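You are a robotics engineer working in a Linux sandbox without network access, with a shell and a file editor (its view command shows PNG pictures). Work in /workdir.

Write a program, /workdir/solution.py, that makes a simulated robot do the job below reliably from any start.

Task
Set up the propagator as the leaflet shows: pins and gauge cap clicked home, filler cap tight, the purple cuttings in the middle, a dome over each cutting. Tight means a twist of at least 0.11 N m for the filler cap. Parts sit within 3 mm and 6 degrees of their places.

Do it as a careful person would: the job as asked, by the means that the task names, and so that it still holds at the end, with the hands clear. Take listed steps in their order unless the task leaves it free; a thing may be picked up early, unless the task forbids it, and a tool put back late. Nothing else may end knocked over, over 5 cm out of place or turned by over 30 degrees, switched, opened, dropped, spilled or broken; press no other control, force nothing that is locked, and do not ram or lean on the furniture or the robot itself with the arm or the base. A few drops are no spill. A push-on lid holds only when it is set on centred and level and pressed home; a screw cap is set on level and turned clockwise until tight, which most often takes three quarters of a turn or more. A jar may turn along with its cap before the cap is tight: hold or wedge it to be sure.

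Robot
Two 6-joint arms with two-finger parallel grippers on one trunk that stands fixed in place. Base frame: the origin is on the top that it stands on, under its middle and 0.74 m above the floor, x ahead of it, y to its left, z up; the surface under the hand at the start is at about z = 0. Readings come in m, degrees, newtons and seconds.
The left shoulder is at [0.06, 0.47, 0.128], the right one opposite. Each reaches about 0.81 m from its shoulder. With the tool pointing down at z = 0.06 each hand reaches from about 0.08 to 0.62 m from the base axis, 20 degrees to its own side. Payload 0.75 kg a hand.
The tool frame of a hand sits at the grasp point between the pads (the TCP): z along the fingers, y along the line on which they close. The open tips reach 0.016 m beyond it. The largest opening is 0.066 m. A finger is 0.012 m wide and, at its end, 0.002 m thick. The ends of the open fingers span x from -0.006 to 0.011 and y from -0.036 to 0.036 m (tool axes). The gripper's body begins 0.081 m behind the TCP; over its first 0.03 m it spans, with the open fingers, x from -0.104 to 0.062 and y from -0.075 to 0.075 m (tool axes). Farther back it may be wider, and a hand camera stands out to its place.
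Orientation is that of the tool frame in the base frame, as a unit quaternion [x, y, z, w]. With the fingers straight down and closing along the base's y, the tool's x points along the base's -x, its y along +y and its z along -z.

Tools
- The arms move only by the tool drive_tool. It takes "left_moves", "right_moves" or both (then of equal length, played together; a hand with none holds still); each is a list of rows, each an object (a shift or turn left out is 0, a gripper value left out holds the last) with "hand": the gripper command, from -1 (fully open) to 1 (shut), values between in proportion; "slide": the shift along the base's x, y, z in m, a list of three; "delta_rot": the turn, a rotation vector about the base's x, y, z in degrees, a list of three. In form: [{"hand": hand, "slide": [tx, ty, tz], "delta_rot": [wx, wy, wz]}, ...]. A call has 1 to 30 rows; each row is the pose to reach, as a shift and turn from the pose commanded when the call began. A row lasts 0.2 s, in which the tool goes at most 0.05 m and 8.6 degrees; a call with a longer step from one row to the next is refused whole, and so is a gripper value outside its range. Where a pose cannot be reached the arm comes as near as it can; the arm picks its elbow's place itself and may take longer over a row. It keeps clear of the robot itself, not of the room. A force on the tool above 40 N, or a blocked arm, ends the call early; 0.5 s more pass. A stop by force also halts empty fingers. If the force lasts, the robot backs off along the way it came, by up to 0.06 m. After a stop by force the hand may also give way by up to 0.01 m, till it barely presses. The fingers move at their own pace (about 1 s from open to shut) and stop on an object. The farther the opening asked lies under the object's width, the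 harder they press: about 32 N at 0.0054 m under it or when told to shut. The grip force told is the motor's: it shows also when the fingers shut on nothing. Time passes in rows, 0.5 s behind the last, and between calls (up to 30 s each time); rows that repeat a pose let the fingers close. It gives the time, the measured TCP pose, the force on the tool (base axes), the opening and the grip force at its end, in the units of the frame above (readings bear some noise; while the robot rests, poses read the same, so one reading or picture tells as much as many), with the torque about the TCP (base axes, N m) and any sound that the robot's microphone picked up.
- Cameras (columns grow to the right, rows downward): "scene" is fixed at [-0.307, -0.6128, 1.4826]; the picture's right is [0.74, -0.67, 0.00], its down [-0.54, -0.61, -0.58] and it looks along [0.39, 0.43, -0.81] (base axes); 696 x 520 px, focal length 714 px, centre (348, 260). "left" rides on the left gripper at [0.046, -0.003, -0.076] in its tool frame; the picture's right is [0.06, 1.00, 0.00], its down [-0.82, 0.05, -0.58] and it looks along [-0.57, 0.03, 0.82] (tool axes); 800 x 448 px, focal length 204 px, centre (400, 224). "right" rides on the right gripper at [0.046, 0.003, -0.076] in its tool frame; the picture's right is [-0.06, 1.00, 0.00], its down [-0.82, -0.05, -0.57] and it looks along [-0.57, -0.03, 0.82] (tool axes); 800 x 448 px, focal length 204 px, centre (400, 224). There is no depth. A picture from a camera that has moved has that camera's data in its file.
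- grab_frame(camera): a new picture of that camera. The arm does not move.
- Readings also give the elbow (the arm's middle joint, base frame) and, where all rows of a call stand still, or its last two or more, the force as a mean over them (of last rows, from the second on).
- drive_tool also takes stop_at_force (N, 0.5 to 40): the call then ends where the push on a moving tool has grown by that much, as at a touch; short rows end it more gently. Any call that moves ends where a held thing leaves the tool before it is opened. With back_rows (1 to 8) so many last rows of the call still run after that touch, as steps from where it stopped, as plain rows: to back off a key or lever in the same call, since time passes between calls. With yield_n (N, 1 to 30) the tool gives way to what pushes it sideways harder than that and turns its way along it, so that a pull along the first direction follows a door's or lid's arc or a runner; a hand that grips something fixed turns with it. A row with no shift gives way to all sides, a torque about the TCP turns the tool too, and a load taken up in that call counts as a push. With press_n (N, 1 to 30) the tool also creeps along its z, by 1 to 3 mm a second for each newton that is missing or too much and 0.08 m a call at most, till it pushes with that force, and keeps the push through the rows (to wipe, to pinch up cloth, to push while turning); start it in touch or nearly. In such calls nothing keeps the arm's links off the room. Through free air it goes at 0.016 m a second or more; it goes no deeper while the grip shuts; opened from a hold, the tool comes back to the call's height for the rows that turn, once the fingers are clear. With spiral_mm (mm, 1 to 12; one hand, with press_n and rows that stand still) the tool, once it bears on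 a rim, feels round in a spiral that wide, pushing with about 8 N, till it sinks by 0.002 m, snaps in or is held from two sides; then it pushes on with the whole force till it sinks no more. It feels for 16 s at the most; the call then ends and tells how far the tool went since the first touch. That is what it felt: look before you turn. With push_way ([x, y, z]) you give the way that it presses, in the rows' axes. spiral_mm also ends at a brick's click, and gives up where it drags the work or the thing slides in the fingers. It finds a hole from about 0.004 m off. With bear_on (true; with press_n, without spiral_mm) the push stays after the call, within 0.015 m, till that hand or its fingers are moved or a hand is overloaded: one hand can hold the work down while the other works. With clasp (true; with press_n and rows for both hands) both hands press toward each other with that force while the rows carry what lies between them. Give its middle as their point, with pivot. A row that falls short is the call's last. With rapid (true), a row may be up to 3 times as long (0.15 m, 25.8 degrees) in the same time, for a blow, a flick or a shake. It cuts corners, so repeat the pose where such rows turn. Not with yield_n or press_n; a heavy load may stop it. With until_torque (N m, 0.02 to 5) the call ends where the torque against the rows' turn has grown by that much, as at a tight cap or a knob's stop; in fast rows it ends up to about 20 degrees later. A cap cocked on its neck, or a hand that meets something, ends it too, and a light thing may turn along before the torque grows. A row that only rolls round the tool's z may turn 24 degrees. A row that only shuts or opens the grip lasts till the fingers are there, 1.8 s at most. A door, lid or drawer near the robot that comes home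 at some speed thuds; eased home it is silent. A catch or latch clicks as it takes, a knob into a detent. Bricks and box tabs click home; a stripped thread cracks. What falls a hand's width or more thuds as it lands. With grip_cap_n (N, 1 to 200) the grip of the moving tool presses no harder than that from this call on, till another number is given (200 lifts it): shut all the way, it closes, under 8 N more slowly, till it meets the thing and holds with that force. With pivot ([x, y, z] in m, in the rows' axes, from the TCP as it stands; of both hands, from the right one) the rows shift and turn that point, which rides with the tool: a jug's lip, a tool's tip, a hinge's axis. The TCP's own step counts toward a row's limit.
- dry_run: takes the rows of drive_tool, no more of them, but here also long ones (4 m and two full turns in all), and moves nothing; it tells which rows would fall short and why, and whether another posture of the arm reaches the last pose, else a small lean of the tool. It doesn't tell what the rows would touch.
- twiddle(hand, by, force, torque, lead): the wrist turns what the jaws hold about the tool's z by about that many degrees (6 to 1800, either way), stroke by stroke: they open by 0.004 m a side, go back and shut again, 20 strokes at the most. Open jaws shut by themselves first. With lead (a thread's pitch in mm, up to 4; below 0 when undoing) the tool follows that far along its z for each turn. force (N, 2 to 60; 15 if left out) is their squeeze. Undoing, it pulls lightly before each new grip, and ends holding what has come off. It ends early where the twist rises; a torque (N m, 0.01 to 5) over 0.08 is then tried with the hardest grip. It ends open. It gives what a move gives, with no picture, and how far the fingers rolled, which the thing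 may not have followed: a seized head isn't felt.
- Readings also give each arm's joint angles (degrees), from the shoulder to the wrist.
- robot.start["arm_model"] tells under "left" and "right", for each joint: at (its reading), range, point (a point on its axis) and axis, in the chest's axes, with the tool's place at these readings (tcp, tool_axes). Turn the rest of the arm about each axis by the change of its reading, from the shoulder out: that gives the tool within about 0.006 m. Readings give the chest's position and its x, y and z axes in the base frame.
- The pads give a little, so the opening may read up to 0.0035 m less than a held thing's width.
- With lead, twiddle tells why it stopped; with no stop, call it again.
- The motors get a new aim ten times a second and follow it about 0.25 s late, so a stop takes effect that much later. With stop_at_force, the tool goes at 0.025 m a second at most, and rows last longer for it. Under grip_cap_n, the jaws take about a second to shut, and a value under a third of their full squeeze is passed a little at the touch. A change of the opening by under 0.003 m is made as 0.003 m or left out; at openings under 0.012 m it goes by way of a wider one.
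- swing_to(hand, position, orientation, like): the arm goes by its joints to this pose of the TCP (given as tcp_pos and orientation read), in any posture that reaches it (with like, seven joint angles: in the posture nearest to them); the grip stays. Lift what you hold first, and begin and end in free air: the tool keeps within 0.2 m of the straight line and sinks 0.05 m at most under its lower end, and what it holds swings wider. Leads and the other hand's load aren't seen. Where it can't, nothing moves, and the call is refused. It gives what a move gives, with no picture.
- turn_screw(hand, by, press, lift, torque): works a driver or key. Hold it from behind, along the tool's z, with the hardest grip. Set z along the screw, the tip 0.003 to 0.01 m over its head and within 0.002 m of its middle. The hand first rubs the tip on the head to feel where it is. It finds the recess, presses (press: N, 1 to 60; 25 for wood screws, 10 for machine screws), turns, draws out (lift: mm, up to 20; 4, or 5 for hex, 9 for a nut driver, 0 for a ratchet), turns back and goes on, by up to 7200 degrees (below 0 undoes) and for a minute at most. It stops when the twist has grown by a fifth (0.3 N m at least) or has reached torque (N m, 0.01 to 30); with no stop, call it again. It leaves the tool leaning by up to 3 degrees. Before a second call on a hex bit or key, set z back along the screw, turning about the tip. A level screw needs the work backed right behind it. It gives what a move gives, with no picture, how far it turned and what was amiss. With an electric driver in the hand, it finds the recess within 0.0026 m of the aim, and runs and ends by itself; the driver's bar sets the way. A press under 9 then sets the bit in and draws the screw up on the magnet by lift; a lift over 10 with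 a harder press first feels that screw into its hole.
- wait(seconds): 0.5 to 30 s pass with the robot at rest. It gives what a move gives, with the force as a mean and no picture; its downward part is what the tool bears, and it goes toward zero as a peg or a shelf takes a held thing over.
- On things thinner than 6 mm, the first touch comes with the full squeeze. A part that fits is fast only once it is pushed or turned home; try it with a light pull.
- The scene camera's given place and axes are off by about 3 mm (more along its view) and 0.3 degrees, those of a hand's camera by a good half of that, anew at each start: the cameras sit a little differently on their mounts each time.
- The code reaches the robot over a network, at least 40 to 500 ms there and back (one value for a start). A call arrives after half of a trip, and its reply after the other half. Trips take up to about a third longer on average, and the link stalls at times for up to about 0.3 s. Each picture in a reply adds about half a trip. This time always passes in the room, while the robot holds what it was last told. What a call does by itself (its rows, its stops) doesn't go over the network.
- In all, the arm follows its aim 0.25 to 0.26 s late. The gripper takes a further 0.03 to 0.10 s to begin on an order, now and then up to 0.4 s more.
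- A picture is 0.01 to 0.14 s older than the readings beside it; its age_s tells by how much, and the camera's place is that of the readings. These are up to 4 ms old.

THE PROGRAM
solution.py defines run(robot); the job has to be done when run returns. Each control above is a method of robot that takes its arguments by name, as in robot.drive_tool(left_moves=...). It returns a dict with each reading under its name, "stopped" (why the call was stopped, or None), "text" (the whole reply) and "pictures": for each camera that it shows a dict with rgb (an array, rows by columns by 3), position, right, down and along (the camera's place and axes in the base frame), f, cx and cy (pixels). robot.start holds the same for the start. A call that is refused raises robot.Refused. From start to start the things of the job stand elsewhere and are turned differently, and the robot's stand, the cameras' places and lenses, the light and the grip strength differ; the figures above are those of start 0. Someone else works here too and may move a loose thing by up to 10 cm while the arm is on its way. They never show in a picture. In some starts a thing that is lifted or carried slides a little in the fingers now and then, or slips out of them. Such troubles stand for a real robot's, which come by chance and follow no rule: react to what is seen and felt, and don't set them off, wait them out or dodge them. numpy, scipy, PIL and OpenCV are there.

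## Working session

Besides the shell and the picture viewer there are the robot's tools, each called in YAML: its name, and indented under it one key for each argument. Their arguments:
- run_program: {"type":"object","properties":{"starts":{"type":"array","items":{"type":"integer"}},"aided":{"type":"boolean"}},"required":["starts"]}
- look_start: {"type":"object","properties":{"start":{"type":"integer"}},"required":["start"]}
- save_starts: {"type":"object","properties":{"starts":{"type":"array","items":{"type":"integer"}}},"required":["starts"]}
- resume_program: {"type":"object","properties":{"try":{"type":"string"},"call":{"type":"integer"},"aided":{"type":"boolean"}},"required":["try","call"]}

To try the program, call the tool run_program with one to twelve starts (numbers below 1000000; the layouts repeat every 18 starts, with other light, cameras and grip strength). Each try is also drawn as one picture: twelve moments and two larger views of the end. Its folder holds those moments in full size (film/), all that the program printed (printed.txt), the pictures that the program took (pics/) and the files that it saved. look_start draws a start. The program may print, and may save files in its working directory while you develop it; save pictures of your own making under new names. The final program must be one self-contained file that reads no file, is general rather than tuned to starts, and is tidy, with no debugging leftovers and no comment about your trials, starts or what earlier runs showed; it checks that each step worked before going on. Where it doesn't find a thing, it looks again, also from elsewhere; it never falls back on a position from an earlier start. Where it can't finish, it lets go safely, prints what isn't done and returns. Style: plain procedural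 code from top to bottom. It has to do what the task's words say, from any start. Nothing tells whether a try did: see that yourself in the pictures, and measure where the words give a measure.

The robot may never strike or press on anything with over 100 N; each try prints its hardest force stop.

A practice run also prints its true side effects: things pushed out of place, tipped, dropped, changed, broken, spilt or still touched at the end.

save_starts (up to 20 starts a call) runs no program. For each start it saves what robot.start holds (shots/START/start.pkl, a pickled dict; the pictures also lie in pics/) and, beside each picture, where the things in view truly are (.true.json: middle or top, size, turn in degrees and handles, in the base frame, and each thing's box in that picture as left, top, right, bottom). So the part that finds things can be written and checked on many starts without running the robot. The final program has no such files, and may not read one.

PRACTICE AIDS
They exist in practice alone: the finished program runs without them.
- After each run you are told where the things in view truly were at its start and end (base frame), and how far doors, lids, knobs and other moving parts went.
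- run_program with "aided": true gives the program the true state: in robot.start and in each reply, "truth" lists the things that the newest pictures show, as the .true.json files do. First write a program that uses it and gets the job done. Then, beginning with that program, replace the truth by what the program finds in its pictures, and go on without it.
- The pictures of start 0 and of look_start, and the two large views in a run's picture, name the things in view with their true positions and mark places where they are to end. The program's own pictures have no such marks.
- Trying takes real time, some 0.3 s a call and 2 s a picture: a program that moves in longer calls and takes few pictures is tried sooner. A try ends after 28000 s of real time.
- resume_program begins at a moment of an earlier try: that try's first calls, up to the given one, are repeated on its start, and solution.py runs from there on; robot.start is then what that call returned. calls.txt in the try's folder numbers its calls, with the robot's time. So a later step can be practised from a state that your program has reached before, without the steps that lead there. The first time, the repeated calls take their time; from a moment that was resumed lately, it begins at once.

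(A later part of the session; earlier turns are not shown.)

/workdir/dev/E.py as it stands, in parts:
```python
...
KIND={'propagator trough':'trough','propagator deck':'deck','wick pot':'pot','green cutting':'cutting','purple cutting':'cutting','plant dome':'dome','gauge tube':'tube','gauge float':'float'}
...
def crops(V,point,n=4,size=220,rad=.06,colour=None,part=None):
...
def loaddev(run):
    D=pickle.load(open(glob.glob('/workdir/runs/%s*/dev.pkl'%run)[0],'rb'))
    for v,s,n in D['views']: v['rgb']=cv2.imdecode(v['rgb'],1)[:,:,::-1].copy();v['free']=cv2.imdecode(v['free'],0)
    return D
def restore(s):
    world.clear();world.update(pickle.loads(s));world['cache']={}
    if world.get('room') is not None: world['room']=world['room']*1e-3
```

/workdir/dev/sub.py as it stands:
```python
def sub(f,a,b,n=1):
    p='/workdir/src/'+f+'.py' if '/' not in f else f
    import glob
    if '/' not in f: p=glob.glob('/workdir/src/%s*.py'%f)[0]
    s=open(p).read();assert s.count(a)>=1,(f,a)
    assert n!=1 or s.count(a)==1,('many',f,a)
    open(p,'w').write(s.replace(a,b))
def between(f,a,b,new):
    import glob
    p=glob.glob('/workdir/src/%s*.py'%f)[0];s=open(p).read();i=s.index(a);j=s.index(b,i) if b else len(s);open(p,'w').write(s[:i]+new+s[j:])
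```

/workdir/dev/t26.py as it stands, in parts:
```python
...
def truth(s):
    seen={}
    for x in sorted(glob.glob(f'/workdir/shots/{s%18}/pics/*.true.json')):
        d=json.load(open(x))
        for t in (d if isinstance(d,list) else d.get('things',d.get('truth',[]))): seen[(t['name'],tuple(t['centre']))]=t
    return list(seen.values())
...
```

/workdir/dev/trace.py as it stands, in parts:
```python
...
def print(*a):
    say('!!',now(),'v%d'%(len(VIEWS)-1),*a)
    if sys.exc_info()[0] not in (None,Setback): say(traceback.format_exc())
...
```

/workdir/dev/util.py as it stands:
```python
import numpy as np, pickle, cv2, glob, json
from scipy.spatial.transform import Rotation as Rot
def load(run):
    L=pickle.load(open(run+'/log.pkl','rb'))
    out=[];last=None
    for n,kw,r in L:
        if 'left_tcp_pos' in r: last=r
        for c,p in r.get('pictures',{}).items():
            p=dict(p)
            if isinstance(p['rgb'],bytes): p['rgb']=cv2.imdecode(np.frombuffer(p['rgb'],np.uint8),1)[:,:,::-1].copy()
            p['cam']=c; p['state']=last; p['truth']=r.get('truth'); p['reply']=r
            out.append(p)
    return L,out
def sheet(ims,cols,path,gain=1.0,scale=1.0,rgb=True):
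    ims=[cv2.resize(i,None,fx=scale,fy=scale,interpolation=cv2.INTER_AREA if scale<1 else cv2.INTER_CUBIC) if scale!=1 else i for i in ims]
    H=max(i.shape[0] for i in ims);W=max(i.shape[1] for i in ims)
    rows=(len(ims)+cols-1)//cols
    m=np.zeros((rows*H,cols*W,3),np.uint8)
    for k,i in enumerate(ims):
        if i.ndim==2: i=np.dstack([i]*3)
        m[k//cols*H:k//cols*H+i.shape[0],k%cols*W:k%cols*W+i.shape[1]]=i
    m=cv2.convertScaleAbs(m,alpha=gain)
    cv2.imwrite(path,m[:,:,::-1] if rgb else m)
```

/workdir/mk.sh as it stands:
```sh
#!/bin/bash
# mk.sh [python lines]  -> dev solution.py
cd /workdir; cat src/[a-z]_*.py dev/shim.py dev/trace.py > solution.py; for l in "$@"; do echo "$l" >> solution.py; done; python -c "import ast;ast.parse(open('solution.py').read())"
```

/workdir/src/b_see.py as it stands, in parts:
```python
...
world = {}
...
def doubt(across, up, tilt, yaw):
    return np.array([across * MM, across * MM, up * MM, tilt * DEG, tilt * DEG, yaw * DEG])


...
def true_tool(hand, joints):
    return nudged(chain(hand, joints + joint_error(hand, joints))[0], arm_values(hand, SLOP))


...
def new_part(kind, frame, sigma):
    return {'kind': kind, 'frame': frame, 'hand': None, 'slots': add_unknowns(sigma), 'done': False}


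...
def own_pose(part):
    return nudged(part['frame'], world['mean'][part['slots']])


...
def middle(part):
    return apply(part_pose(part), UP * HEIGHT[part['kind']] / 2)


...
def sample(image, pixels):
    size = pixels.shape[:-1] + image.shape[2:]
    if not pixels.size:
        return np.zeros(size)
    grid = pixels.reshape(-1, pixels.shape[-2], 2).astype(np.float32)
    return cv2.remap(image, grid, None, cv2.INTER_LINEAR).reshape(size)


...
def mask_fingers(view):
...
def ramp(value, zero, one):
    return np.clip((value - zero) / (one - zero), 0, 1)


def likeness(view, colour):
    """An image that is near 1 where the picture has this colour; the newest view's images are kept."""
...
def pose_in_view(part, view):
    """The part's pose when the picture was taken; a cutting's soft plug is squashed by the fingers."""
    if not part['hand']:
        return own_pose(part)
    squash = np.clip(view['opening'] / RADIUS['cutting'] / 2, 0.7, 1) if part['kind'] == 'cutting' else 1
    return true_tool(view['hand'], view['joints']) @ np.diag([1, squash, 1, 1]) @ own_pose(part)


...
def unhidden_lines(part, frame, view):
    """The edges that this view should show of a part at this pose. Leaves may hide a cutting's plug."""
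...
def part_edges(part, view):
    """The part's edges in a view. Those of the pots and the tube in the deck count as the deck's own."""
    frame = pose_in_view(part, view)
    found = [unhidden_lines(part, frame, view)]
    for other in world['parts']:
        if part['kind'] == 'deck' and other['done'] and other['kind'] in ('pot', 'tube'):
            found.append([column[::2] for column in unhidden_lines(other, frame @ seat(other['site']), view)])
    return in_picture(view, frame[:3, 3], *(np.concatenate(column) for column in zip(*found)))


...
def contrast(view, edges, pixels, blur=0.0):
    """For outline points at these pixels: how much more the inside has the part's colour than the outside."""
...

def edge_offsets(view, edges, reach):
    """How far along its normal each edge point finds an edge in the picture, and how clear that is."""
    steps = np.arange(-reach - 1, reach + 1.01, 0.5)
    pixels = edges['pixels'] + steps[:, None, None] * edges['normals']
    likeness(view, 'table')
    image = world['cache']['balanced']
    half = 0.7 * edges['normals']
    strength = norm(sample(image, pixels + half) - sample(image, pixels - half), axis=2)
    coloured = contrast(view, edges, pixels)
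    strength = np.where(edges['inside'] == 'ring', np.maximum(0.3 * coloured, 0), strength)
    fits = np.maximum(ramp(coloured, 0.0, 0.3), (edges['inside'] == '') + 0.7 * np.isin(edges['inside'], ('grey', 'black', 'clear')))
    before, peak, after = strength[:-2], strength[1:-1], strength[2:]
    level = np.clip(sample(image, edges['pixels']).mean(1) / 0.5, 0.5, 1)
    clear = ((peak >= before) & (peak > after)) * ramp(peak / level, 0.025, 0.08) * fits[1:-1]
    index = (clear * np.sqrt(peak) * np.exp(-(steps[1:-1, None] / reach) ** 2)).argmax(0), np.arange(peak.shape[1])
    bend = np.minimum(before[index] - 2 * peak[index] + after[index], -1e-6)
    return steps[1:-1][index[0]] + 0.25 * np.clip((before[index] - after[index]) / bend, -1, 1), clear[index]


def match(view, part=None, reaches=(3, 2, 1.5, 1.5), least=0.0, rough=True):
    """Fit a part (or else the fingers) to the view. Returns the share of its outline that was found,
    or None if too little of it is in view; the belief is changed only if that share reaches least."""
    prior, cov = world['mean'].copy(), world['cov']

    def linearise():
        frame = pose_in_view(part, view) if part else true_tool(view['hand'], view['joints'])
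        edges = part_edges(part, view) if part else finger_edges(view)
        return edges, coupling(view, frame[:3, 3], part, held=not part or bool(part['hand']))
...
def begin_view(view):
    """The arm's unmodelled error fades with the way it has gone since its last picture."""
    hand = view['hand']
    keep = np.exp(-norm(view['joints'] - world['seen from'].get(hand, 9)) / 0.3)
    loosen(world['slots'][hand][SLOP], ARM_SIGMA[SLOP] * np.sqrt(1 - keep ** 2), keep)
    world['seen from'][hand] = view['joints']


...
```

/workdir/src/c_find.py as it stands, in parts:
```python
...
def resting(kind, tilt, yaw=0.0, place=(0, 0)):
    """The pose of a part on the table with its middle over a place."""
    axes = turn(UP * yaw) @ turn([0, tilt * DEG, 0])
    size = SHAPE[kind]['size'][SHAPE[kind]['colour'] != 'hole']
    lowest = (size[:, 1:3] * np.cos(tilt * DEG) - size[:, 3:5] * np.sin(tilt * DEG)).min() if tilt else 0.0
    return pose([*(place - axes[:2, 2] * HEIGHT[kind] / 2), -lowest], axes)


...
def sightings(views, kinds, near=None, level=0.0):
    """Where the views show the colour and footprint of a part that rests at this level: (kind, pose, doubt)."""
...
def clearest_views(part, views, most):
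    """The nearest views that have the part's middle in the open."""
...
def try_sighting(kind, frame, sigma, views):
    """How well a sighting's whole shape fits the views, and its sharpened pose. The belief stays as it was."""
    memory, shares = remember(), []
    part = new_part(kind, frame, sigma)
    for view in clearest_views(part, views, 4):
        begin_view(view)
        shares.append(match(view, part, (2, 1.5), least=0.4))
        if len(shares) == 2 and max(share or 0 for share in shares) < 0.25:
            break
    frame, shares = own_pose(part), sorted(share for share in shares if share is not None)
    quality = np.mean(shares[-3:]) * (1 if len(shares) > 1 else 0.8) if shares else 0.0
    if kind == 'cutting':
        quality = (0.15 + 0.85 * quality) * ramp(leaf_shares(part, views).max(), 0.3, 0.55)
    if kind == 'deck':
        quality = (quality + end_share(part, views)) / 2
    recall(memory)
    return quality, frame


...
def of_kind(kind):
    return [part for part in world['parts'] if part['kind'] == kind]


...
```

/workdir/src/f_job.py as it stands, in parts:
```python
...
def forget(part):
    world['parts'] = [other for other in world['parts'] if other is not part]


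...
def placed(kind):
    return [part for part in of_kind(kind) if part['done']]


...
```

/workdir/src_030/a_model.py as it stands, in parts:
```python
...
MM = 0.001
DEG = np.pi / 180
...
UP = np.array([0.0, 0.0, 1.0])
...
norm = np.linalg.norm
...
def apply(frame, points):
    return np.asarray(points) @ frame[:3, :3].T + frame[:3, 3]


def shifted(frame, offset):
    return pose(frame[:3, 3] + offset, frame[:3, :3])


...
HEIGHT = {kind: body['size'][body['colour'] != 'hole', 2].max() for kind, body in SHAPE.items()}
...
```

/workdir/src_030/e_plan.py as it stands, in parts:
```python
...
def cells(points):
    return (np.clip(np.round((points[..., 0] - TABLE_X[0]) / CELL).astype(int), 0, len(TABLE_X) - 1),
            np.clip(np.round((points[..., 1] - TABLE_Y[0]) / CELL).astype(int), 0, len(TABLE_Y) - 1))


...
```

View /workdir/v/b.png

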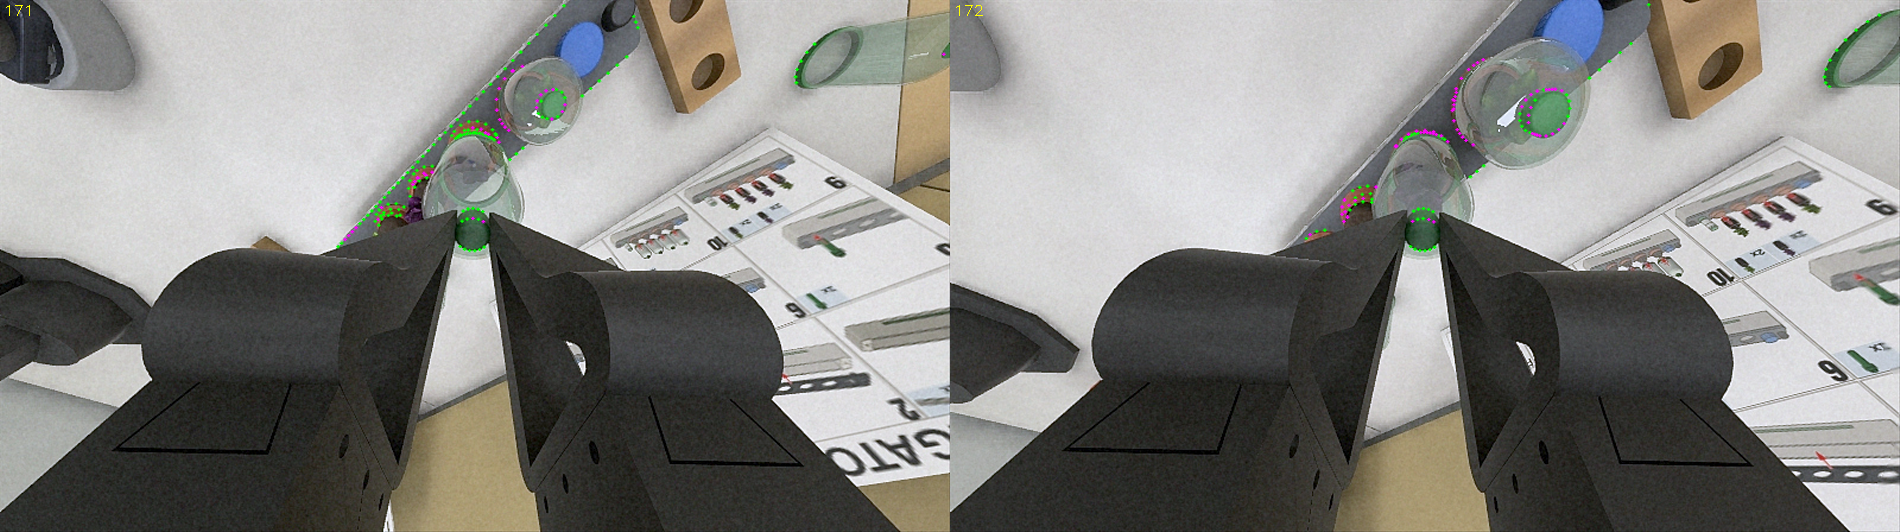

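View /workdir/v/a.png

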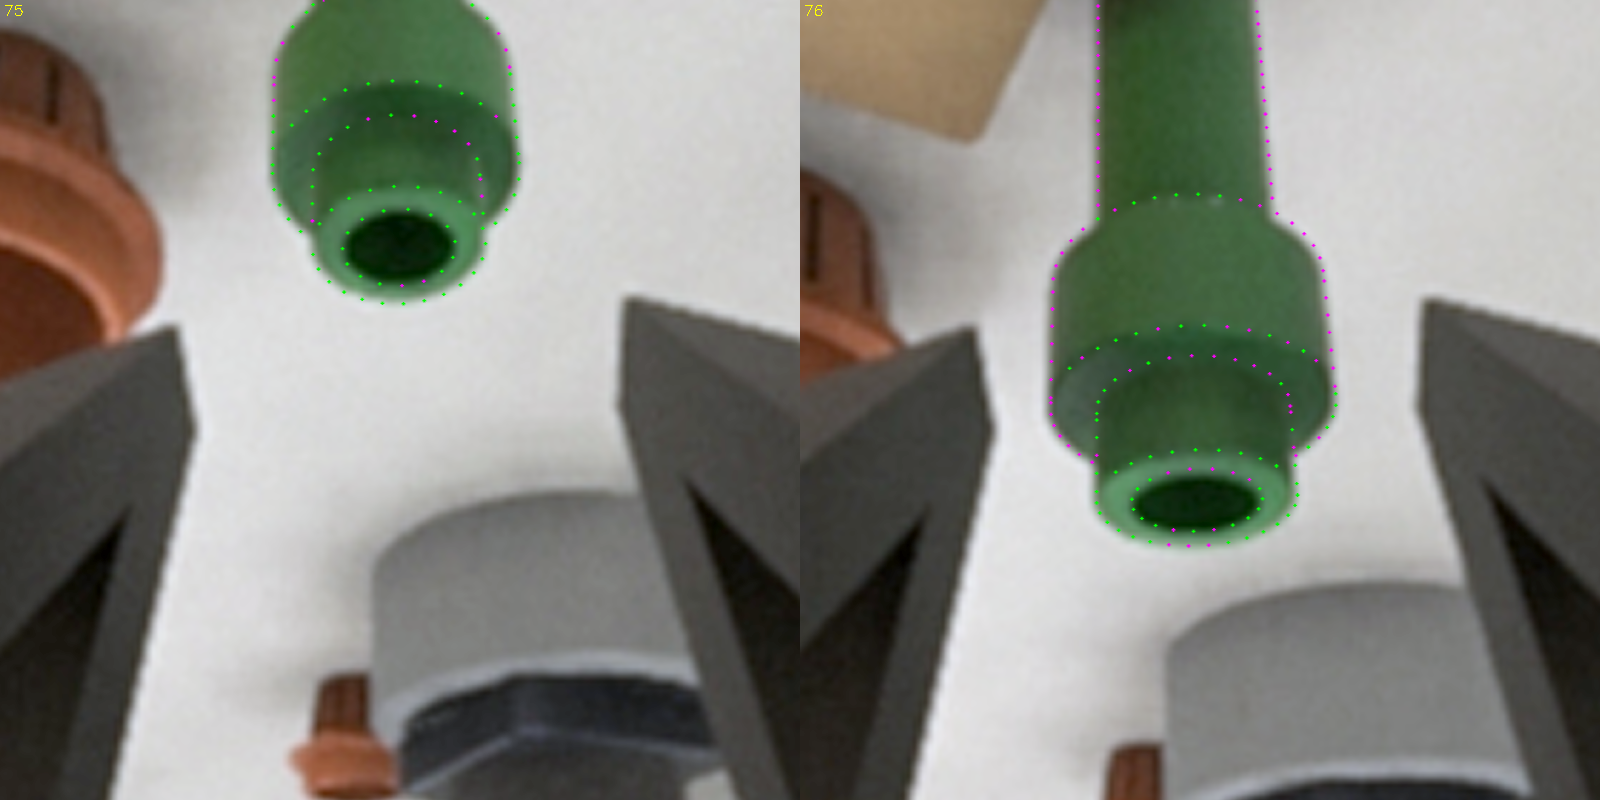

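```bash
cd /workdir/dev; export OPENBLAS_NUM_THREADS=1; cat > t54.py <<'E'
from E import *
D=loaddev(sys.argv[1]);n=int(sys.argv[2]);kind=sys.argv[3]
v=D['views'][n][0];restore(D['views'][n][1] or next(x[1] for x in D['views'][n::-1] if x[1]))
T=true_tool(v['hand'],v['joints']);p=min(of_kind(kind),key=lambda p:norm(middle(p)-T[:3,3]));e=part_edges(p,v)
off,cl=edge_offsets(v,e,1.5);likeness(v,'table')
print(v['white'],len(off))
for c in set(e['inside'])-{''}:
    w=e['inside']==c
    print(c,w.sum(),'clear',cl[w].mean(),'off',off[w].mean(),abs(off[w]).mean())
    for d in (-5,-4,-3,-2,-1.5,-1,0,1,1.5):
        px=e['pixels'][w]+d*e['normals'][w];L=sample(world['cache']['logs'],px)
        print(d,'like %.2f'%sample(likeness(v,c),px).mean(),'red %.2f blue %.2f light %.2f'%((L[:,0]-L[:,1]).mean(),(L[:,2]-L[:,1]).mean(),L.mean()))
E
python t54.py 030_start49 76 tube;  python t54.py 030_start32 172 deck; grep -c "see tube\|held tube" ../runs/0{28,29,30}*/out.txt | tr '\n' ' '
```

```text
[206. 191. 162.] 213
green 142 clear 0.3010077311688386 off -0.7740423324902217 0.8783357955222637
-5 like 0.52 red -0.39 blue -0.49 light -1.42
-4 like 0.45 red -0.36 blue -0.48 light -1.38
-3 like 0.34 red -0.30 blue -0.44 light -1.30
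-2 like 0.18 red -0.21 blue -0.35 light -1.15
-1.5 like 0.10 red -0.16 blue -0.30 light -1.03
-1 like 0.05 red -0.11 blue -0.24 light -0.90
0 like 0.00 red -0.04 blue -0.12 light -0.59
1 like 0.00 red 0.00 blue -0.06 light -0.37
1.5 like 0.00 red 0.01 blue -0.05 light -0.31
[163. 158. 135.] 58
grey 9 clear 0.9666666666666666 off -0.15061743642352557 0.15061743642352557
-5 like 0.88 red -0.04 blue 0.05 light -0.83
-4 like 0.89 red -0.04 blue 0.05 light -0.82
-3 like 0.89 red -0.04 blue 0.05 light -0.83
-2 like 0.83 red -0.03 blue 0.04 light -0.84
-1.5 like 0.74 red -0.02 blue 0.03 light -0.82
-1 like 0.61 red -0.01 blue 0.02 light -0.73
0 like 0.23 red 0.01 blue 0.00 light -0.45
1 like 0.02 red 0.03 blue -0.02 light -0.28
1.5 like 0.01 red 0.03 blue -0.02 light -0.27
orange 36 clear 0.3043224464894997 off -1.009241095967592 1.5479601982965718
-5 like 0.16 red 0.08 blue -0.13 light -0.72
-4 like 0.19 red 0.07 blue -0.15 light -0.72
-3 like 0.21 red 0.08 blue -0.17 light -0.76
-2 like 0.21 red 0.11 blue -0.20 light -0.87
-1.5 like 0.18 red 0.14 blue -0.21 light -0.93
-1 like 0.14 red 0.17 blue -0.20 light -0.98
0 like 0.06 red 0.19 blue -0.14 light -1.06
1 like 0.01 red 0.14 blue -0.05 light -1.08
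1.5 like 0.00 red 0.09 blue -0.01 light -1.08
../runs/028_start20/out.txt:1 ../runs/028_start21/out.txt:0 ../runs/028_start22/out.txt:4 ../runs/028_start23/out.txt:2 ../runs/028_start24/out.txt:0 ../runs/028_start26/out.txt:0 ../runs/029_start25/out.txt:0 ../runs/029_start27/out.txt:0 ../runs/029_start28/out.txt:0 ../runs/029_start29/out.txt:0 ../runs/029_start30/out.txt:2 ../runs/029_start31/out.txt:1 ../runs/030_start32/out.txt:1 ../runs/030_start34/out.txt:0 ../runs/030_start35/out.txt:0 ../runs/030_start36/out.txt:19 ../runs/030_start45/out.txt:0 ../runs/030_start49/out.txt:4 
```

```bash
cd /workdir/dev; export OPENBLAS_NUM_THREADS=1; cat > t55.py <<'E'
import E
from E import *
src=open(glob.glob('/workdir/src/b_*.py')[0]).read()
a=src[src.index('def edge_offsets'):src.index('def match(')]
def variant(s):
    g=E.__dict__;old=g['edge_offsets'];exec(s,g);f=g['edge_offsets'];g['edge_offsets']=old;return f
VAR={'A':variant(a),
 'B':variant(a.replace("coloured = contrast(view, edges, pixels)","coloured = contrast(view, edges, pixels); deep = contrast(view, dict(edges, normals=2 * edges['normals']), pixels)").replace("ramp(coloured, 0.0, 0.3)","ramp(np.maximum(coloured, deep), 0.0, 0.3)")),
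 'C':variant(a.replace("ramp(coloured, 0.0, 0.3)","ramp(coloured, 0.0, 0.15)"))}
R={}
rng=np.random.default_rng(0)
for run in sys.argv[1:]:
    D=loaddev(run)
    for n,(v,s,_) in enumerate(D['views']):
        if not s or n<28 or n%2: continue
        restore(s);T=true_tool(v['hand'],v['joints'])
        ps=[p for p in world['parts'] if p['hand']==v['hand']] or [p for p in world['parts'] if not p['hand'] and p['kind'] not in('deck','trough') and norm(middle(p)-T[:3,3])<.1 and not p['done']][:1]
        if placed('deck'): ps+=[p for p in placed('deck') if norm(middle(p)-T[:3,3])<.22]
        for p in ps:
            if len(part_edges(p,v)['pixels'])<15: continue
            F=p['frame'].copy();an=rng.uniform(0,7);row=[]
            for sh in (0,1):
                p['frame']=shifted(F,sh*8*MM*np.array([np.cos(an),np.sin(an),0]))
                for k,f in VAR.items():
                    E.edge_offsets=f;row.append(match(v,p,(2,1.5),least=2,rough=False) or 0)
            p['frame']=F
            R.setdefault((p['kind'],bool(p['hand'])),[]).append(row)
for k,r in sorted(R.items()):
    r=np.array(r);print(k,len(r),'true p5',np.percentile(r[:,:3],5,axis=0),'med',np.median(r[:,:3],0),'| false med',np.median(r[:,3:],0),'p95',np.percentile(r[:,3:],95,axis=0))
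E
(python t55.py 030_start49 028_start22 030_start32 029_start27 > /tmp/a.txt 2>&1 &); python t55.py 030_start34 030_start35 030_start45 029_start25 029_start28; sleep 5; echo; cat /tmp/a.txt
```

```text
('cutting', False) 20 true p5 [0.47 0.49 0.48] med [0.9 0.9 0.9] | false med [0.07 0.08 0.07] p95 [0.14 0.14 0.17]
('cutting', True) 34 true p5 [0.21 0.23 0.21] med [0.78 0.81 0.79] | false med [0.08 0.11 0.1 ] p95 [0.18 0.29 0.25]
('deck', False) 279 true p5 [0.54 0.56 0.55] med [0.8  0.83 0.81] | false med [0.13 0.14 0.14] p95 [0.48 0.5  0.49]
('deck', True) 15 true p5 [0.75 0.79 0.76] med [0.8  0.84 0.82] | false med [0.06 0.06 0.06] p95 [0.14 0.14 0.14]
('dome', False) 40 true p5 [0.87 0.88 0.87] med [0.97 0.98 0.98] | false med [0.04 0.05 0.04] p95 [0.09 0.11 0.1 ]
('dome', True) 47 true p5 [0.73 0.77 0.77] med [0.89 0.95 0.91] | false med [0.05 0.06 0.05] p95 [0.12 0.14 0.13]
('filler cap', False) 8 true p5 [0.72 0.78 0.74] med [0.89 0.94 0.92] | false med [0.05 0.05 0.05] p95 [0.06 0.08 0.07]
('filler cap', True) 11 true p5 [0.74 0.82 0.78] med [0.91 0.92 0.92] | false med [0.05 0.05 0.05] p95 [0.07 0.08 0.08]
('float', False) 10 true p5 [0.87 0.88 0.88] med [0.9  0.91 0.9 ] | false med [0.02 0.02 0.02] p95 [0.1  0.12 0.1 ]
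('float', True) 7 true p5 [0.84 0.87 0.85] med [0.95 0.95 0.95] | false med [0. 0. 0.] p95 [0.09 0.13 0.1 ]
('gauge cap', False) 10 true p5 [0.44 0.48 0.46] med [0.74 0.74 0.74] | false med [0.07 0.08 0.07] p95 [0.17 0.18 0.18]
('gauge cap', True) 25 true p5 [0.66 0.66 0.66] med [0.82 0.84 0.84] | false med [0.11 0.13 0.13] p95 [0.26 0.28 0.27]
('pin', False) 25 true p5 [0.33 0.34 0.36] med [0.92 0.92 0.92] | false med [0.16 0.16 0.16] p95 [0.24 0.25 0.24]
('pin', True) 36 true p5 [0.66 0.7  0.69] med [0.87 0.9  0.89] | false med [0.11 0.11 0.12] p95 [0.24 0.25 0.24]
('pot', False) 31 true p5 [0.81 0.81 0.81] med [0.9  0.92 0.91] | false med [0.12 0.13 0.13] p95 [0.18 0.2  0.21]
('pot', True) 42 true p5 [0.67 0.68 0.68] med [0.83 0.84 0.83] | false med [0.1  0.11 0.11] p95 [0.15 0.16 0.16]
('tube', False) 6 true p5 [0.74 0.92 0.84] med [0.89 0.97 0.93] | false med [0.09 0.09 0.09] p95 [0.18 0.2  0.2 ]
('tube', True) 11 true p5 [0.7  0.76 0.75] med [0.79 0.84 0.83] | false med [0.05 0.06 0.06] p95 [0.07 0.11 0.08]

('cutting', False) 20 true p5 [0.11 0.25 0.14] med [0.85 0.85 0.89] | false med [0.07 0.07 0.07] p95 [0.16 0.19 0.17]
('cutting', True) 30 true p5 [0.25 0.26 0.26] med [0.65 0.72 0.71] | false med [0.14 0.16 0.15] p95 [0.3  0.4  0.32]
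('deck', False) 231 true p5 [0.6  0.61 0.61] med [0.8  0.82 0.81] | false med [0.14 0.14 0.14] p95 [0.53 0.51 0.53]
('deck', True) 12 true p5 [0.57 0.61 0.6 ] med [0.8  0.85 0.83] | false med [0.09 0.09 0.09] p95 [0.18 0.18 0.19]
('dome', False) 27 true p5 [0.88 0.86 0.89] med [0.95 0.96 0.97] | false med [0.04 0.06 0.04] p95 [0.1  0.11 0.11]
('dome', True) 43 true p5 [0.64 0.71 0.65] med [0.88 0.91 0.91] | false med [0.05 0.08 0.07] p95 [0.14 0.16 0.15]
('filler cap', False) 7 true p5 [0.72 0.82 0.73] med [0.9  0.93 0.92] | false med [0.05 0.06 0.05] p95 [0.08 0.08 0.08]
('filler cap', True) 8 true p5 [0.65 0.87 0.74] med [0.92 0.94 0.92] | false med [0.04 0.06 0.05] p95 [0.06 0.08 0.07]
('float', False) 9 true p5 [0.8  0.86 0.82] med [0.87 0.9  0.88] | false med [0.03 0.03 0.03] p95 [0.35 0.35 0.35]
('float', True) 6 true p5 [0.83 0.84 0.83] med [0.91 0.91 0.91] | false med [0.   0.01 0.01] p95 [0.19 0.22 0.2 ]
('gauge cap', False) 7 true p5 [0.4  0.43 0.42] med [0.69 0.7  0.71] | false med [0.1  0.14 0.11] p95 [0.17 0.18 0.18]
('gauge cap', True) 22 true p5 [0.56 0.62 0.59] med [0.71 0.73 0.73] | false med [0.09 0.09 0.1 ] p95 [0.14 0.16 0.16]
('pin', False) 25 true p5 [0.08 0.08 0.1 ] med [0.89 0.9  0.9 ] | false med [0.15 0.15 0.15] p95 [0.29 0.31 0.3 ]
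('pin', True) 31 true p5 [0.66 0.68 0.67] med [0.81 0.86 0.83] | false med [0.14 0.14 0.14] p95 [0.26 0.26 0.26]
('pot', False) 29 true p5 [0.81 0.8  0.82] med [0.89 0.9  0.9 ] | false med [0.13 0.13 0.13] p95 [0.17 0.18 0.18]
('pot', True) 35 true p5 [0.66 0.67 0.67] med [0.81 0.84 0.83] | false med [0.11 0.12 0.11] p95 [0.15 0.16 0.16]
('tube', False) 4 true p5 [0.57 0.88 0.7 ] med [0.91 0.95 0.92] | false med [0.06 0.07 0.06] p95 [0.11 0.12 0.11]
('tube', True) 11 true p5 [0.71 0.77 0.76] med [0.79 0.83 0.83] | false med [0.04 0.06 0.05] p95 [0.23 0.24 0.24]
```

```bash
cd /workdir/dev; export OPENBLAS_NUM_THREADS=1; cat > p3.py <<'E'
from sub import *
sub('b_','''    fits = np.maximum(ramp(coloured, 0.0, 0.3), (edges['inside'] == '') + 0.7 * np.isin(edges['inside'], ('grey', 'black', 'clear')))
''','''    coloured = np.maximum(coloured, contrast(view, dict(edges, normals=2 * edges['normals']), pixels))
    plain = (edges['inside'] == '') + 0.7 * np.isin(edges['inside'], ('grey', 'black', 'clear'))
    fits = np.maximum(ramp(coloured, 0.0, 0.3), plain)
''')
sub('b_','''Those of the pots and the tube in the deck count as the deck's own."""
    frame = pose_in_view(part, view)
    found = [unhidden_lines(part, frame, view)]
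    for other in world['parts']:
        if part['kind'] == 'deck' and other['done'] and other['kind'] in ('pot', 'tube'):
''','''Those of the tube and the uncovered pots in the deck count as the deck's own."""
    frame = pose_in_view(part, view)
    found = [unhidden_lines(part, frame, view)]
    covered = [other['site'][1] for other in world['parts'] if other['done'] and other['kind'] == 'dome']
    for other in world['parts']:
        if part['kind'] == 'deck' and other['done'] and other['kind'] in ('pot', 'tube') and other['site'][1] not in covered:
''')
E
python p3.py; (python t26.py 030_start49 029_start27 > /tmp/a.txt 2>&1 &) ; python t26.py 030_start45 030_start34 > /tmp/b.txt 2>&1; sleep 8; cat /tmp/a.txt /tmp/b.txt | grep -v "^  "; cd ..; ./mk.sh; grep -n "def match\|calibrate\|finger" dev/trace.py dev/shim.py
```

```text
030_start49 70
cutting q0.92(5 1 1); cutting q0.97(5 -1 -2); cutting q0.97(5 -2 -2); cutting q0.98(5 -3 -2); deck q0.79(2 -1 0) yaw -0.4; dome q0.99(3 -2 -0); dome q0.99(3 -2 -0); dome q1.00(2 -2 -0); filler cap q1.00 AT [116 259   8]; float q0.94(1 -2 -0); gauge cap q0.75 AT [225 475  11]; pin q0.97 AT [ 250 -103    8]; pin q0.99 AT [ 327 -245    8]; pot q0.89(3 0 -0); pot q0.91(1 -0 -0); pot q0.92(0 -2 -0); pot q0.95(1 -2 0); trough q1.00(3 -2 0) yaw -0.3; tube q0.81(1 -0 0) MISSING ['dome']
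029_start27 60
cutting q0.95(-5 3 1); cutting q0.96(-6 1 0); cutting q0.98(-6 2 -2); cutting q0.98(-6 3 -2); deck q0.85(-4 2 0) yaw 0.4; dome q0.98(-4 4 -0); dome q0.98(-5 3 -0); dome q1.00(-2 3 -0); dome q1.00(-4 4 -0); filler cap q1.00 AT [ 48 247   8]; float q0.94(-1 3 0); gauge cap q0.86 AT [317 458  11]; pin q0.98 AT [95 27  8]; pin q0.99 AT [ 139 -148    9]; pot q0.96(-1 1 0); pot q0.96(-1 4 0); pot q0.96(-2 2 -0); pot q0.98(-2 0 -0); trough q1.00(-4 2 0) yaw 0.5; tube q0.92(-1 3 0) MISSING []
030_start45 62
cutting q0.95(-6 1 -0); cutting q0.96(-6 2 -2); cutting q0.97(-5 4 0); cutting q0.97(-6 2 -2); deck q0.88(-4 2 0) yaw 0.4; dome q0.98(-4 4 -0); dome q0.98(-4 5 -0); dome q1.00(-1 4 -0); dome q1.00(-3 5 -0); filler cap q1.00 AT [ 48 248   8]; float q0.95(-1 4 -0); gauge cap q0.90 AT [317 458  11]; pin q0.98 AT [ 140 -147    9]; pin q0.99 AT [95 27  8]; pot q0.95(-0 2 0); pot q0.95(-2 2 -0); pot q0.96(-1 5 -0); pot q0.96(-2 1 -0); trough q1.00(-4 3 0) yaw 0.5; tube q0.88(-1 4 0) MISSING []
030_start34 62
cutting q0.93(-4 -1 0); cutting q0.98(-4 -2 -2); cutting q0.99(-4 -1 -2); cutting q0.99(-4 -2 -2); deck q0.89(-4 -1 0) yaw 0.1; dome q1.00(-3 -0 -0); dome q1.00(-3 0 -0); dome q1.00(-4 -0 -0); dome q1.00(-4 -1 -0); filler cap q1.00 AT [163 355   8]; float q0.96(-3 -1 -0); gauge cap q0.88 AT [288 516  11]; pin q0.99 AT [187 -75   9]; pin q1.00 AT [123 170   9]; pot q0.92(-3 -1 -0); pot q0.93(-3 -1 -0); pot q0.94(-2 -0 0); pot q0.94(-2 -1 0); trough q1.00(-3 -1 0) yaw -0.1; tube q0.94(-3 -1 0) MISSING []
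dev/trace.py:15:def match(view,part=None,*a,**k):
dev/shim.py:26:def match(view,part=None,*a,**k):
```

```bash
cd /workdir/dev; export OPENBLAS_NUM_THREADS=1; cat > t56.py <<'E'
from E import *
from t26 import truth
run=sys.argv[1];kind=sys.argv[2]
D=loaddev(run);V=[v[0] for v in D['views'][:28]];world.update(pickle.load(open('/tmp/u_%s.pkl'%run,'rb')))
for v in V: mask_fingers(v)
T=[t for t in truth(int(run.split('start')[1])) if KIND.get(t['name'])==kind]
print([t['centre'] for t in T]);print([middle(p) for p in of_kind(kind)])
t=max(T,key=lambda t:min(norm(middle(p)-t['centre']) for p in of_kind(kind)))
for k,f,s in sightings(V,[kind]):
    q,F=try_sighting(k,f,s,V);print(np.round(apply(f,UP*HEIGHT[kind]/2)*1e3),'tilt %.0f'%(np.arccos(f[2,2])/DEG),'q %.2f'%q)
p=new_part(kind,resting(kind,0,0,np.array(t['centre'][:2])+[.002,-.002]),doubt(2,.05,.1,1))
print(try_sighting(kind,own_pose(p),doubt(2,.05,.1,1),V)[0], world['room'][cells(np.array(t['centre']))])
sheet(crops(V,t['centre'],6,300,.07)+crops(V,t['centre'],6,300,.07,colour='green')+crops(V,t['centre'],6,300,.07,colour='glass'),6,'/workdir/v/a.png')
E
python t56.py 030_start49 dome
```

```text
[[0.394, 0.194, 0.046], [0.344, 0.445, 0.046], [0.419, 0.118, 0.046], [0.405, -0.003, 0.046]]
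[array([ 0.41, -0.01,  0.05]), array([0.4 , 0.19, 0.05]), array([0.42, 0.12, 0.05])]
[398. 192.  46.] tilt 0 q 1.00
[406.  -6.  46.] tilt 0 q 1.00
[422. 116.  46.] tilt 0 q 0.99
[350. 442.  46.] tilt 0 q 0.00
[ 142. -182.   46.] tilt 0 q 0.21
[236. 486.  24.] tilt 90 q 0.24
[236. 486.  24.] tilt 90 q 0.20
[428. 114.  24.] tilt 90 q 0.07
[428. 114.  24.] tilt 90 q 0.19
[410. 190.  24.] tilt 90 q 0.11
[410. 190.  24.] tilt 90 q 0.04
[ 112. -148.   24.] tilt 90 q 0.02
[ 112. -148.   24.] tilt 90 q 0.18
[408.  -2.  24.] tilt 90 q 0.11
[408.  -2.  24.] tilt 90 q 0.20
[ 412. -308.   24.] tilt 90 q 0.31
[ 412. -308.   24.] tilt 90 q 0.11
[ 440. -378.   24.] tilt 90 q 0.40
[ 440. -378.   24.] tilt 90 q 0.25
[ 142. -136.   24.] tilt 90 q 0.22
[ 142. -136.   24.] tilt 90 q 0.08
0.0 0.0
```

View /workdir/v/a.png

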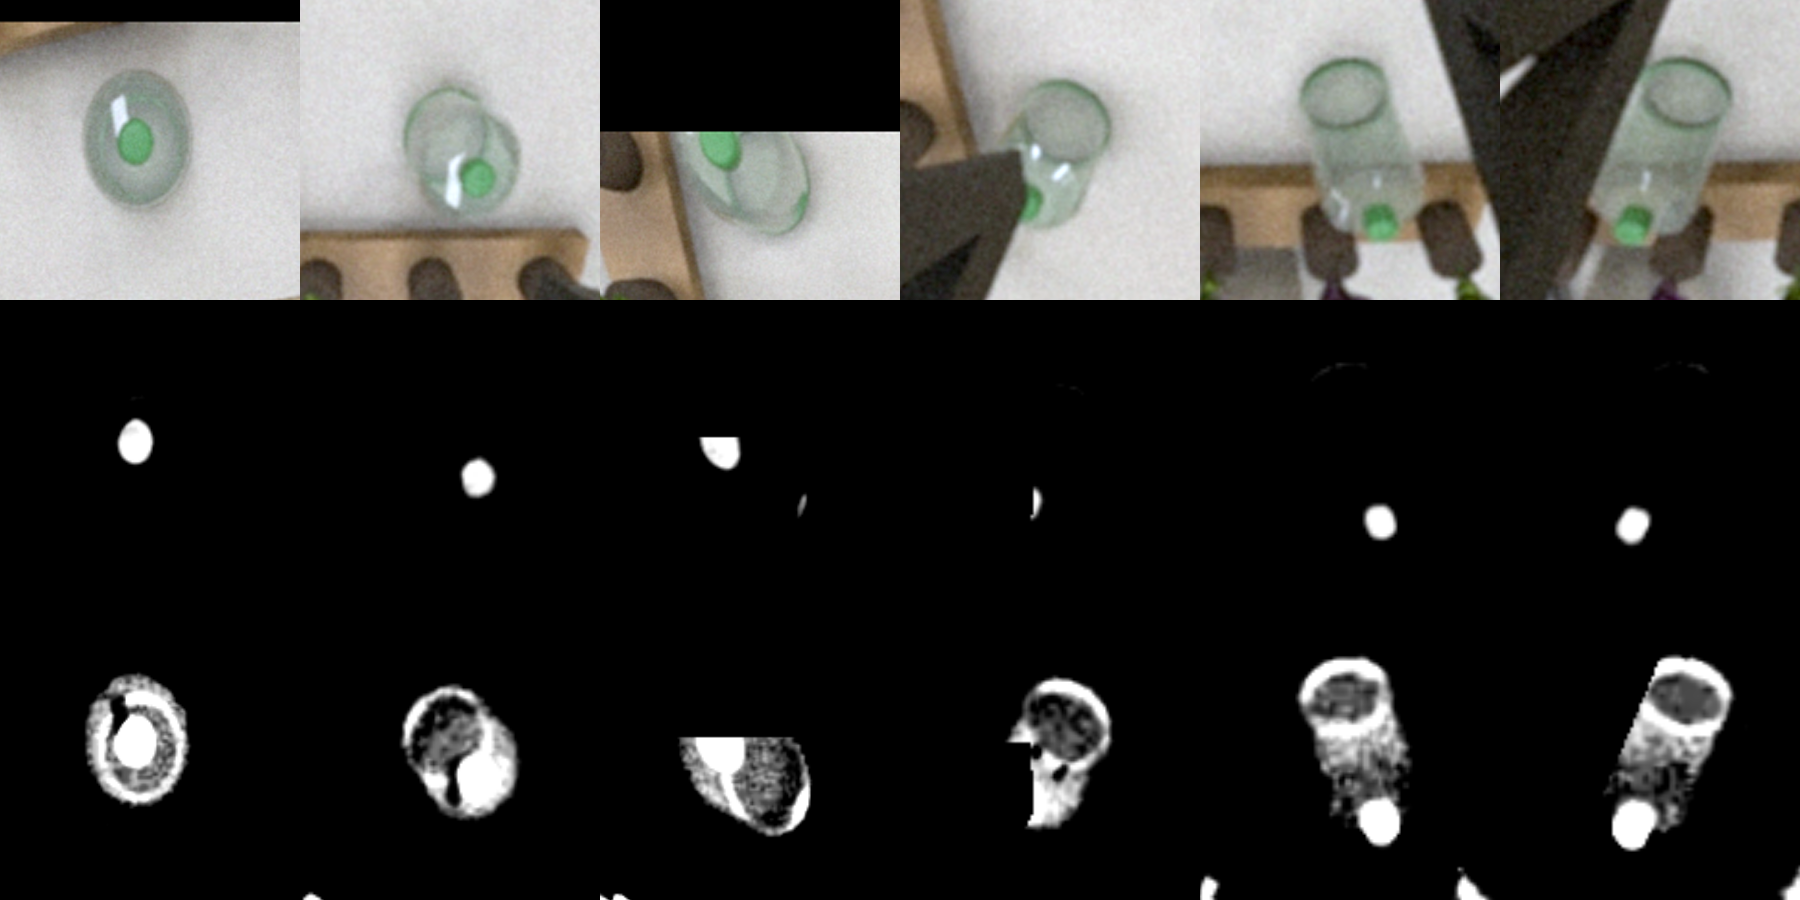

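```bash
cd /workdir/dev; export OPENBLAS_NUM_THREADS=1; cat > p4.py <<'E'
from sub import *
sub('c_','''    for view in clearest_views(part, views, 4):
        begin_view(view)
        shares.append(match(view, part, (2, 1.5), least=0.4))
        if len(shares) == 2 and max(share or 0 for share in shares) < 0.25:
            break
    frame, shares = own_pose(part), sorted(share for share in shares if share is not None)
''','''    for view in clearest_views(part, views, 7):
        begin_view(view)
        share = match(view, part, (2, 1.5), least=0.4)
        shares += [] if share is None else [share]
        if len(shares) == 4 or len(shares) == 2 and max(shares) < 0.25:
            break
    frame, shares = own_pose(part), sorted(shares)
''')
E
python p4.py; (python t26.py 030_start49 028_start20 028_start21 028_start24 > /tmp/a.txt 2>&1 &) ; python t26.py 028_start26 029_start25 029_start28 029_start31 > /tmp/b.txt 2>&1; sleep 15; cat /tmp/a.txt /tmp/b.txt | grep -v "^  " | sed -e 's/\(cutting\|dome\|pot\|pin\|trough\) q\(0.[89][0-9]\|1.00\)([^)]*); //g'; cd ..; ./mk.sh
```

```text
030_start49 66
deck q0.79(2 -1 0) yaw -0.4; filler cap q1.00 AT [116 258   8]; float q0.94(1 -2 -0); gauge cap q0.75 AT [226 475  11]; pin q0.97 AT [ 250 -103    8]; pin q0.99 AT [ 327 -245    8]; trough q1.00(3 -2 0) yaw -0.3; tube q0.81(1 -1 0) MISSING []
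028_start20 62
deck q0.87(-4 0 0) yaw 0.5; filler cap q1.00 AT [101 303   8]; float q0.94(-1 2 -0); gauge cap q0.89 AT [319 470  11]; pin q0.99 AT [ 237 -100    8]; pin q1.00 AT [  91 -157    8]; trough q1.00(-5 2 0) yaw 1.2; tube q0.95(-0 2 0) MISSING []
028_start21 62
deck q0.90(2 1 0) yaw 0.4; filler cap q1.00 AT [ 38 287   8]; float q0.90(3 2 -0); gauge cap q0.86 AT [456 579  11]; pin q0.99 AT [ 77 159   8]; pin q0.99 AT [248 -45   9]; trough q1.00(1 1 0) yaw 0.1; tube q0.90(4 2 0) MISSING []
028_start24 62
deck q0.88(4 1 0) yaw -0.2; filler cap q1.00 AT [214 405   8]; float q0.92(6 2 -1); gauge cap q0.85 AT [295 483  11]; pin q0.98 AT [  92 -116    8]; pin q0.99 AT [265 -79   8]; trough q1.00(4 2 0) yaw -0.1; tube q0.82(6 3 0) MISSING []
028_start26 65
deck q0.85(1 1 0) yaw 0.2; filler cap q0.97 AT [116 355   8]; float q0.93(2 1 -1); gauge cap q0.56 AT [334 427  26]; pin q0.99 AT [84  0  8]; pin q1.00 AT [ 247 -123    8]; trough q1.00(1 1 0) yaw 0.5; tube q0.87(2 1 0) MISSING []
029_start25 64
deck q0.88(2 -0 0) yaw 0.1; filler cap q1.00 AT [ 85 321   8]; float q0.92(3 -0 -1); gauge cap q0.85 AT [323 514  11]; pin q0.99 AT [146  30   8]; pin q1.00 AT [121  99   8]; trough q1.00(2 1 0) yaw -0.3; tube q0.89(2 -0 0) MISSING []
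029_start28 62
deck q0.88(-2 -1 0) yaw -0.2; filler cap q1.00 AT [188 427   8]; float q0.91(-2 -0 -0); gauge cap q0.72 AT [361 542  12]; pin q0.99 AT [120  59   8]; pin q1.00 AT [164 -57   8]; trough q1.00(-2 -0 0) yaw -0.4; tube q0.95(-1 -1 0) MISSING []
029_start31 64
deck q0.90(2 -1 0) yaw -0.4; filler cap q1.00 AT [116 259   8]; float q0.94(1 -2 -0); gauge cap q0.89 AT [226 475  11]; pin q0.97 AT [ 250 -103    8]; pin q0.99 AT [ 327 -245    9]; trough q1.00(3 -2 0) yaw -0.3; tube q0.88(1 -0 0) MISSING []
```

```bash
cd /workdir/dev; export OPENBLAS_NUM_THREADS=1; grep -o "gauge cap@[^;]*" ../runs/028_start26/out.txt | head -3; grep -o "gauge cap@[^;]*" ../runs/027_start8/out.txt | head -2; cat > t57.py <<'E'
from E import *
run=sys.argv[1];kind=sys.argv[2]
D=loaddev(run);V=[v[0] for v in D['views'][:28]];world.update(pickle.load(open('/tmp/u_%s.pkl'%run,'rb')))
for v in V: mask_fingers(v)
p=of_kind(kind)[0];m=middle(p)
a=crops(V,m,6,300,.05)+crops(V,m,6,300,.05,part=p)
forget(p)
for k,f,s in sightings(V,[kind]):
    q,F=try_sighting(k,f,s,V);print(np.round(apply(f,UP*HEIGHT[kind]/2)*1e3),f[:3,2],'q %.2f'%q,np.round(apply(F,UP*HEIGHT[kind]/2)*1e3))
sheet(a,6,'/workdir/v/a.png')
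E
python t57.py 028_start26 "gauge cap"
```

```text
gauge cap@[334 427  26] q0.56
gauge cap@[334 427  26] left take yaw-59 tilt30 put yaw-69 tilt29 
gauge cap@[334 427  26] q0.64
[334. 428.  26.] [0. 0. 1.] q 0.56 [334. 427.  26.]
[ 488. -118.   26.] [0. 0. 1.] q 0.15 [ 488. -118.   26.]
[ 412. -344.   26.] [0. 0. 1.] q 0.19 [ 412. -344.   26.]
[436. 144.  26.] [0. 0. 1.] q 0.00 [436. 144.  26.]
[ 508. -116.   11.] [-1.  0.  0.] q 0.31 [ 508. -116.   11.]
[ 508. -116.   11.] [1. 0. 0.] q 0.05 [ 508. -116.   11.]
[ 416. -328.   11.] [-0. -1.  0.] q 0.28 [ 416. -328.   11.]
[ 416. -328.   11.] [0. 1. 0.] q 0.10 [ 416. -328.   11.]
[ 400. -366.   11.] [0.71 0.71 0.  ] q 0.28 [ 400. -366.   11.]
[ 400. -366.   11.] [-0.71 -0.71  0.  ] q 0.10 [ 400. -366.   11.]
[478. -98.  11.] [ 0.5  -0.87  0.  ] q 0.08 [478. -98.  11.]
[478. -98.  11.] [-0.5   0.87  0.  ] q 0.03 [478. -98.  11.]
[ 494. -140.   11.] [-0.26  0.97  0.  ] q 0.14 [ 494. -140.   11.]
[ 494. -140.   11.] [ 0.26 -0.97  0.  ] q 0.05 [ 494. -140.   11.]
```

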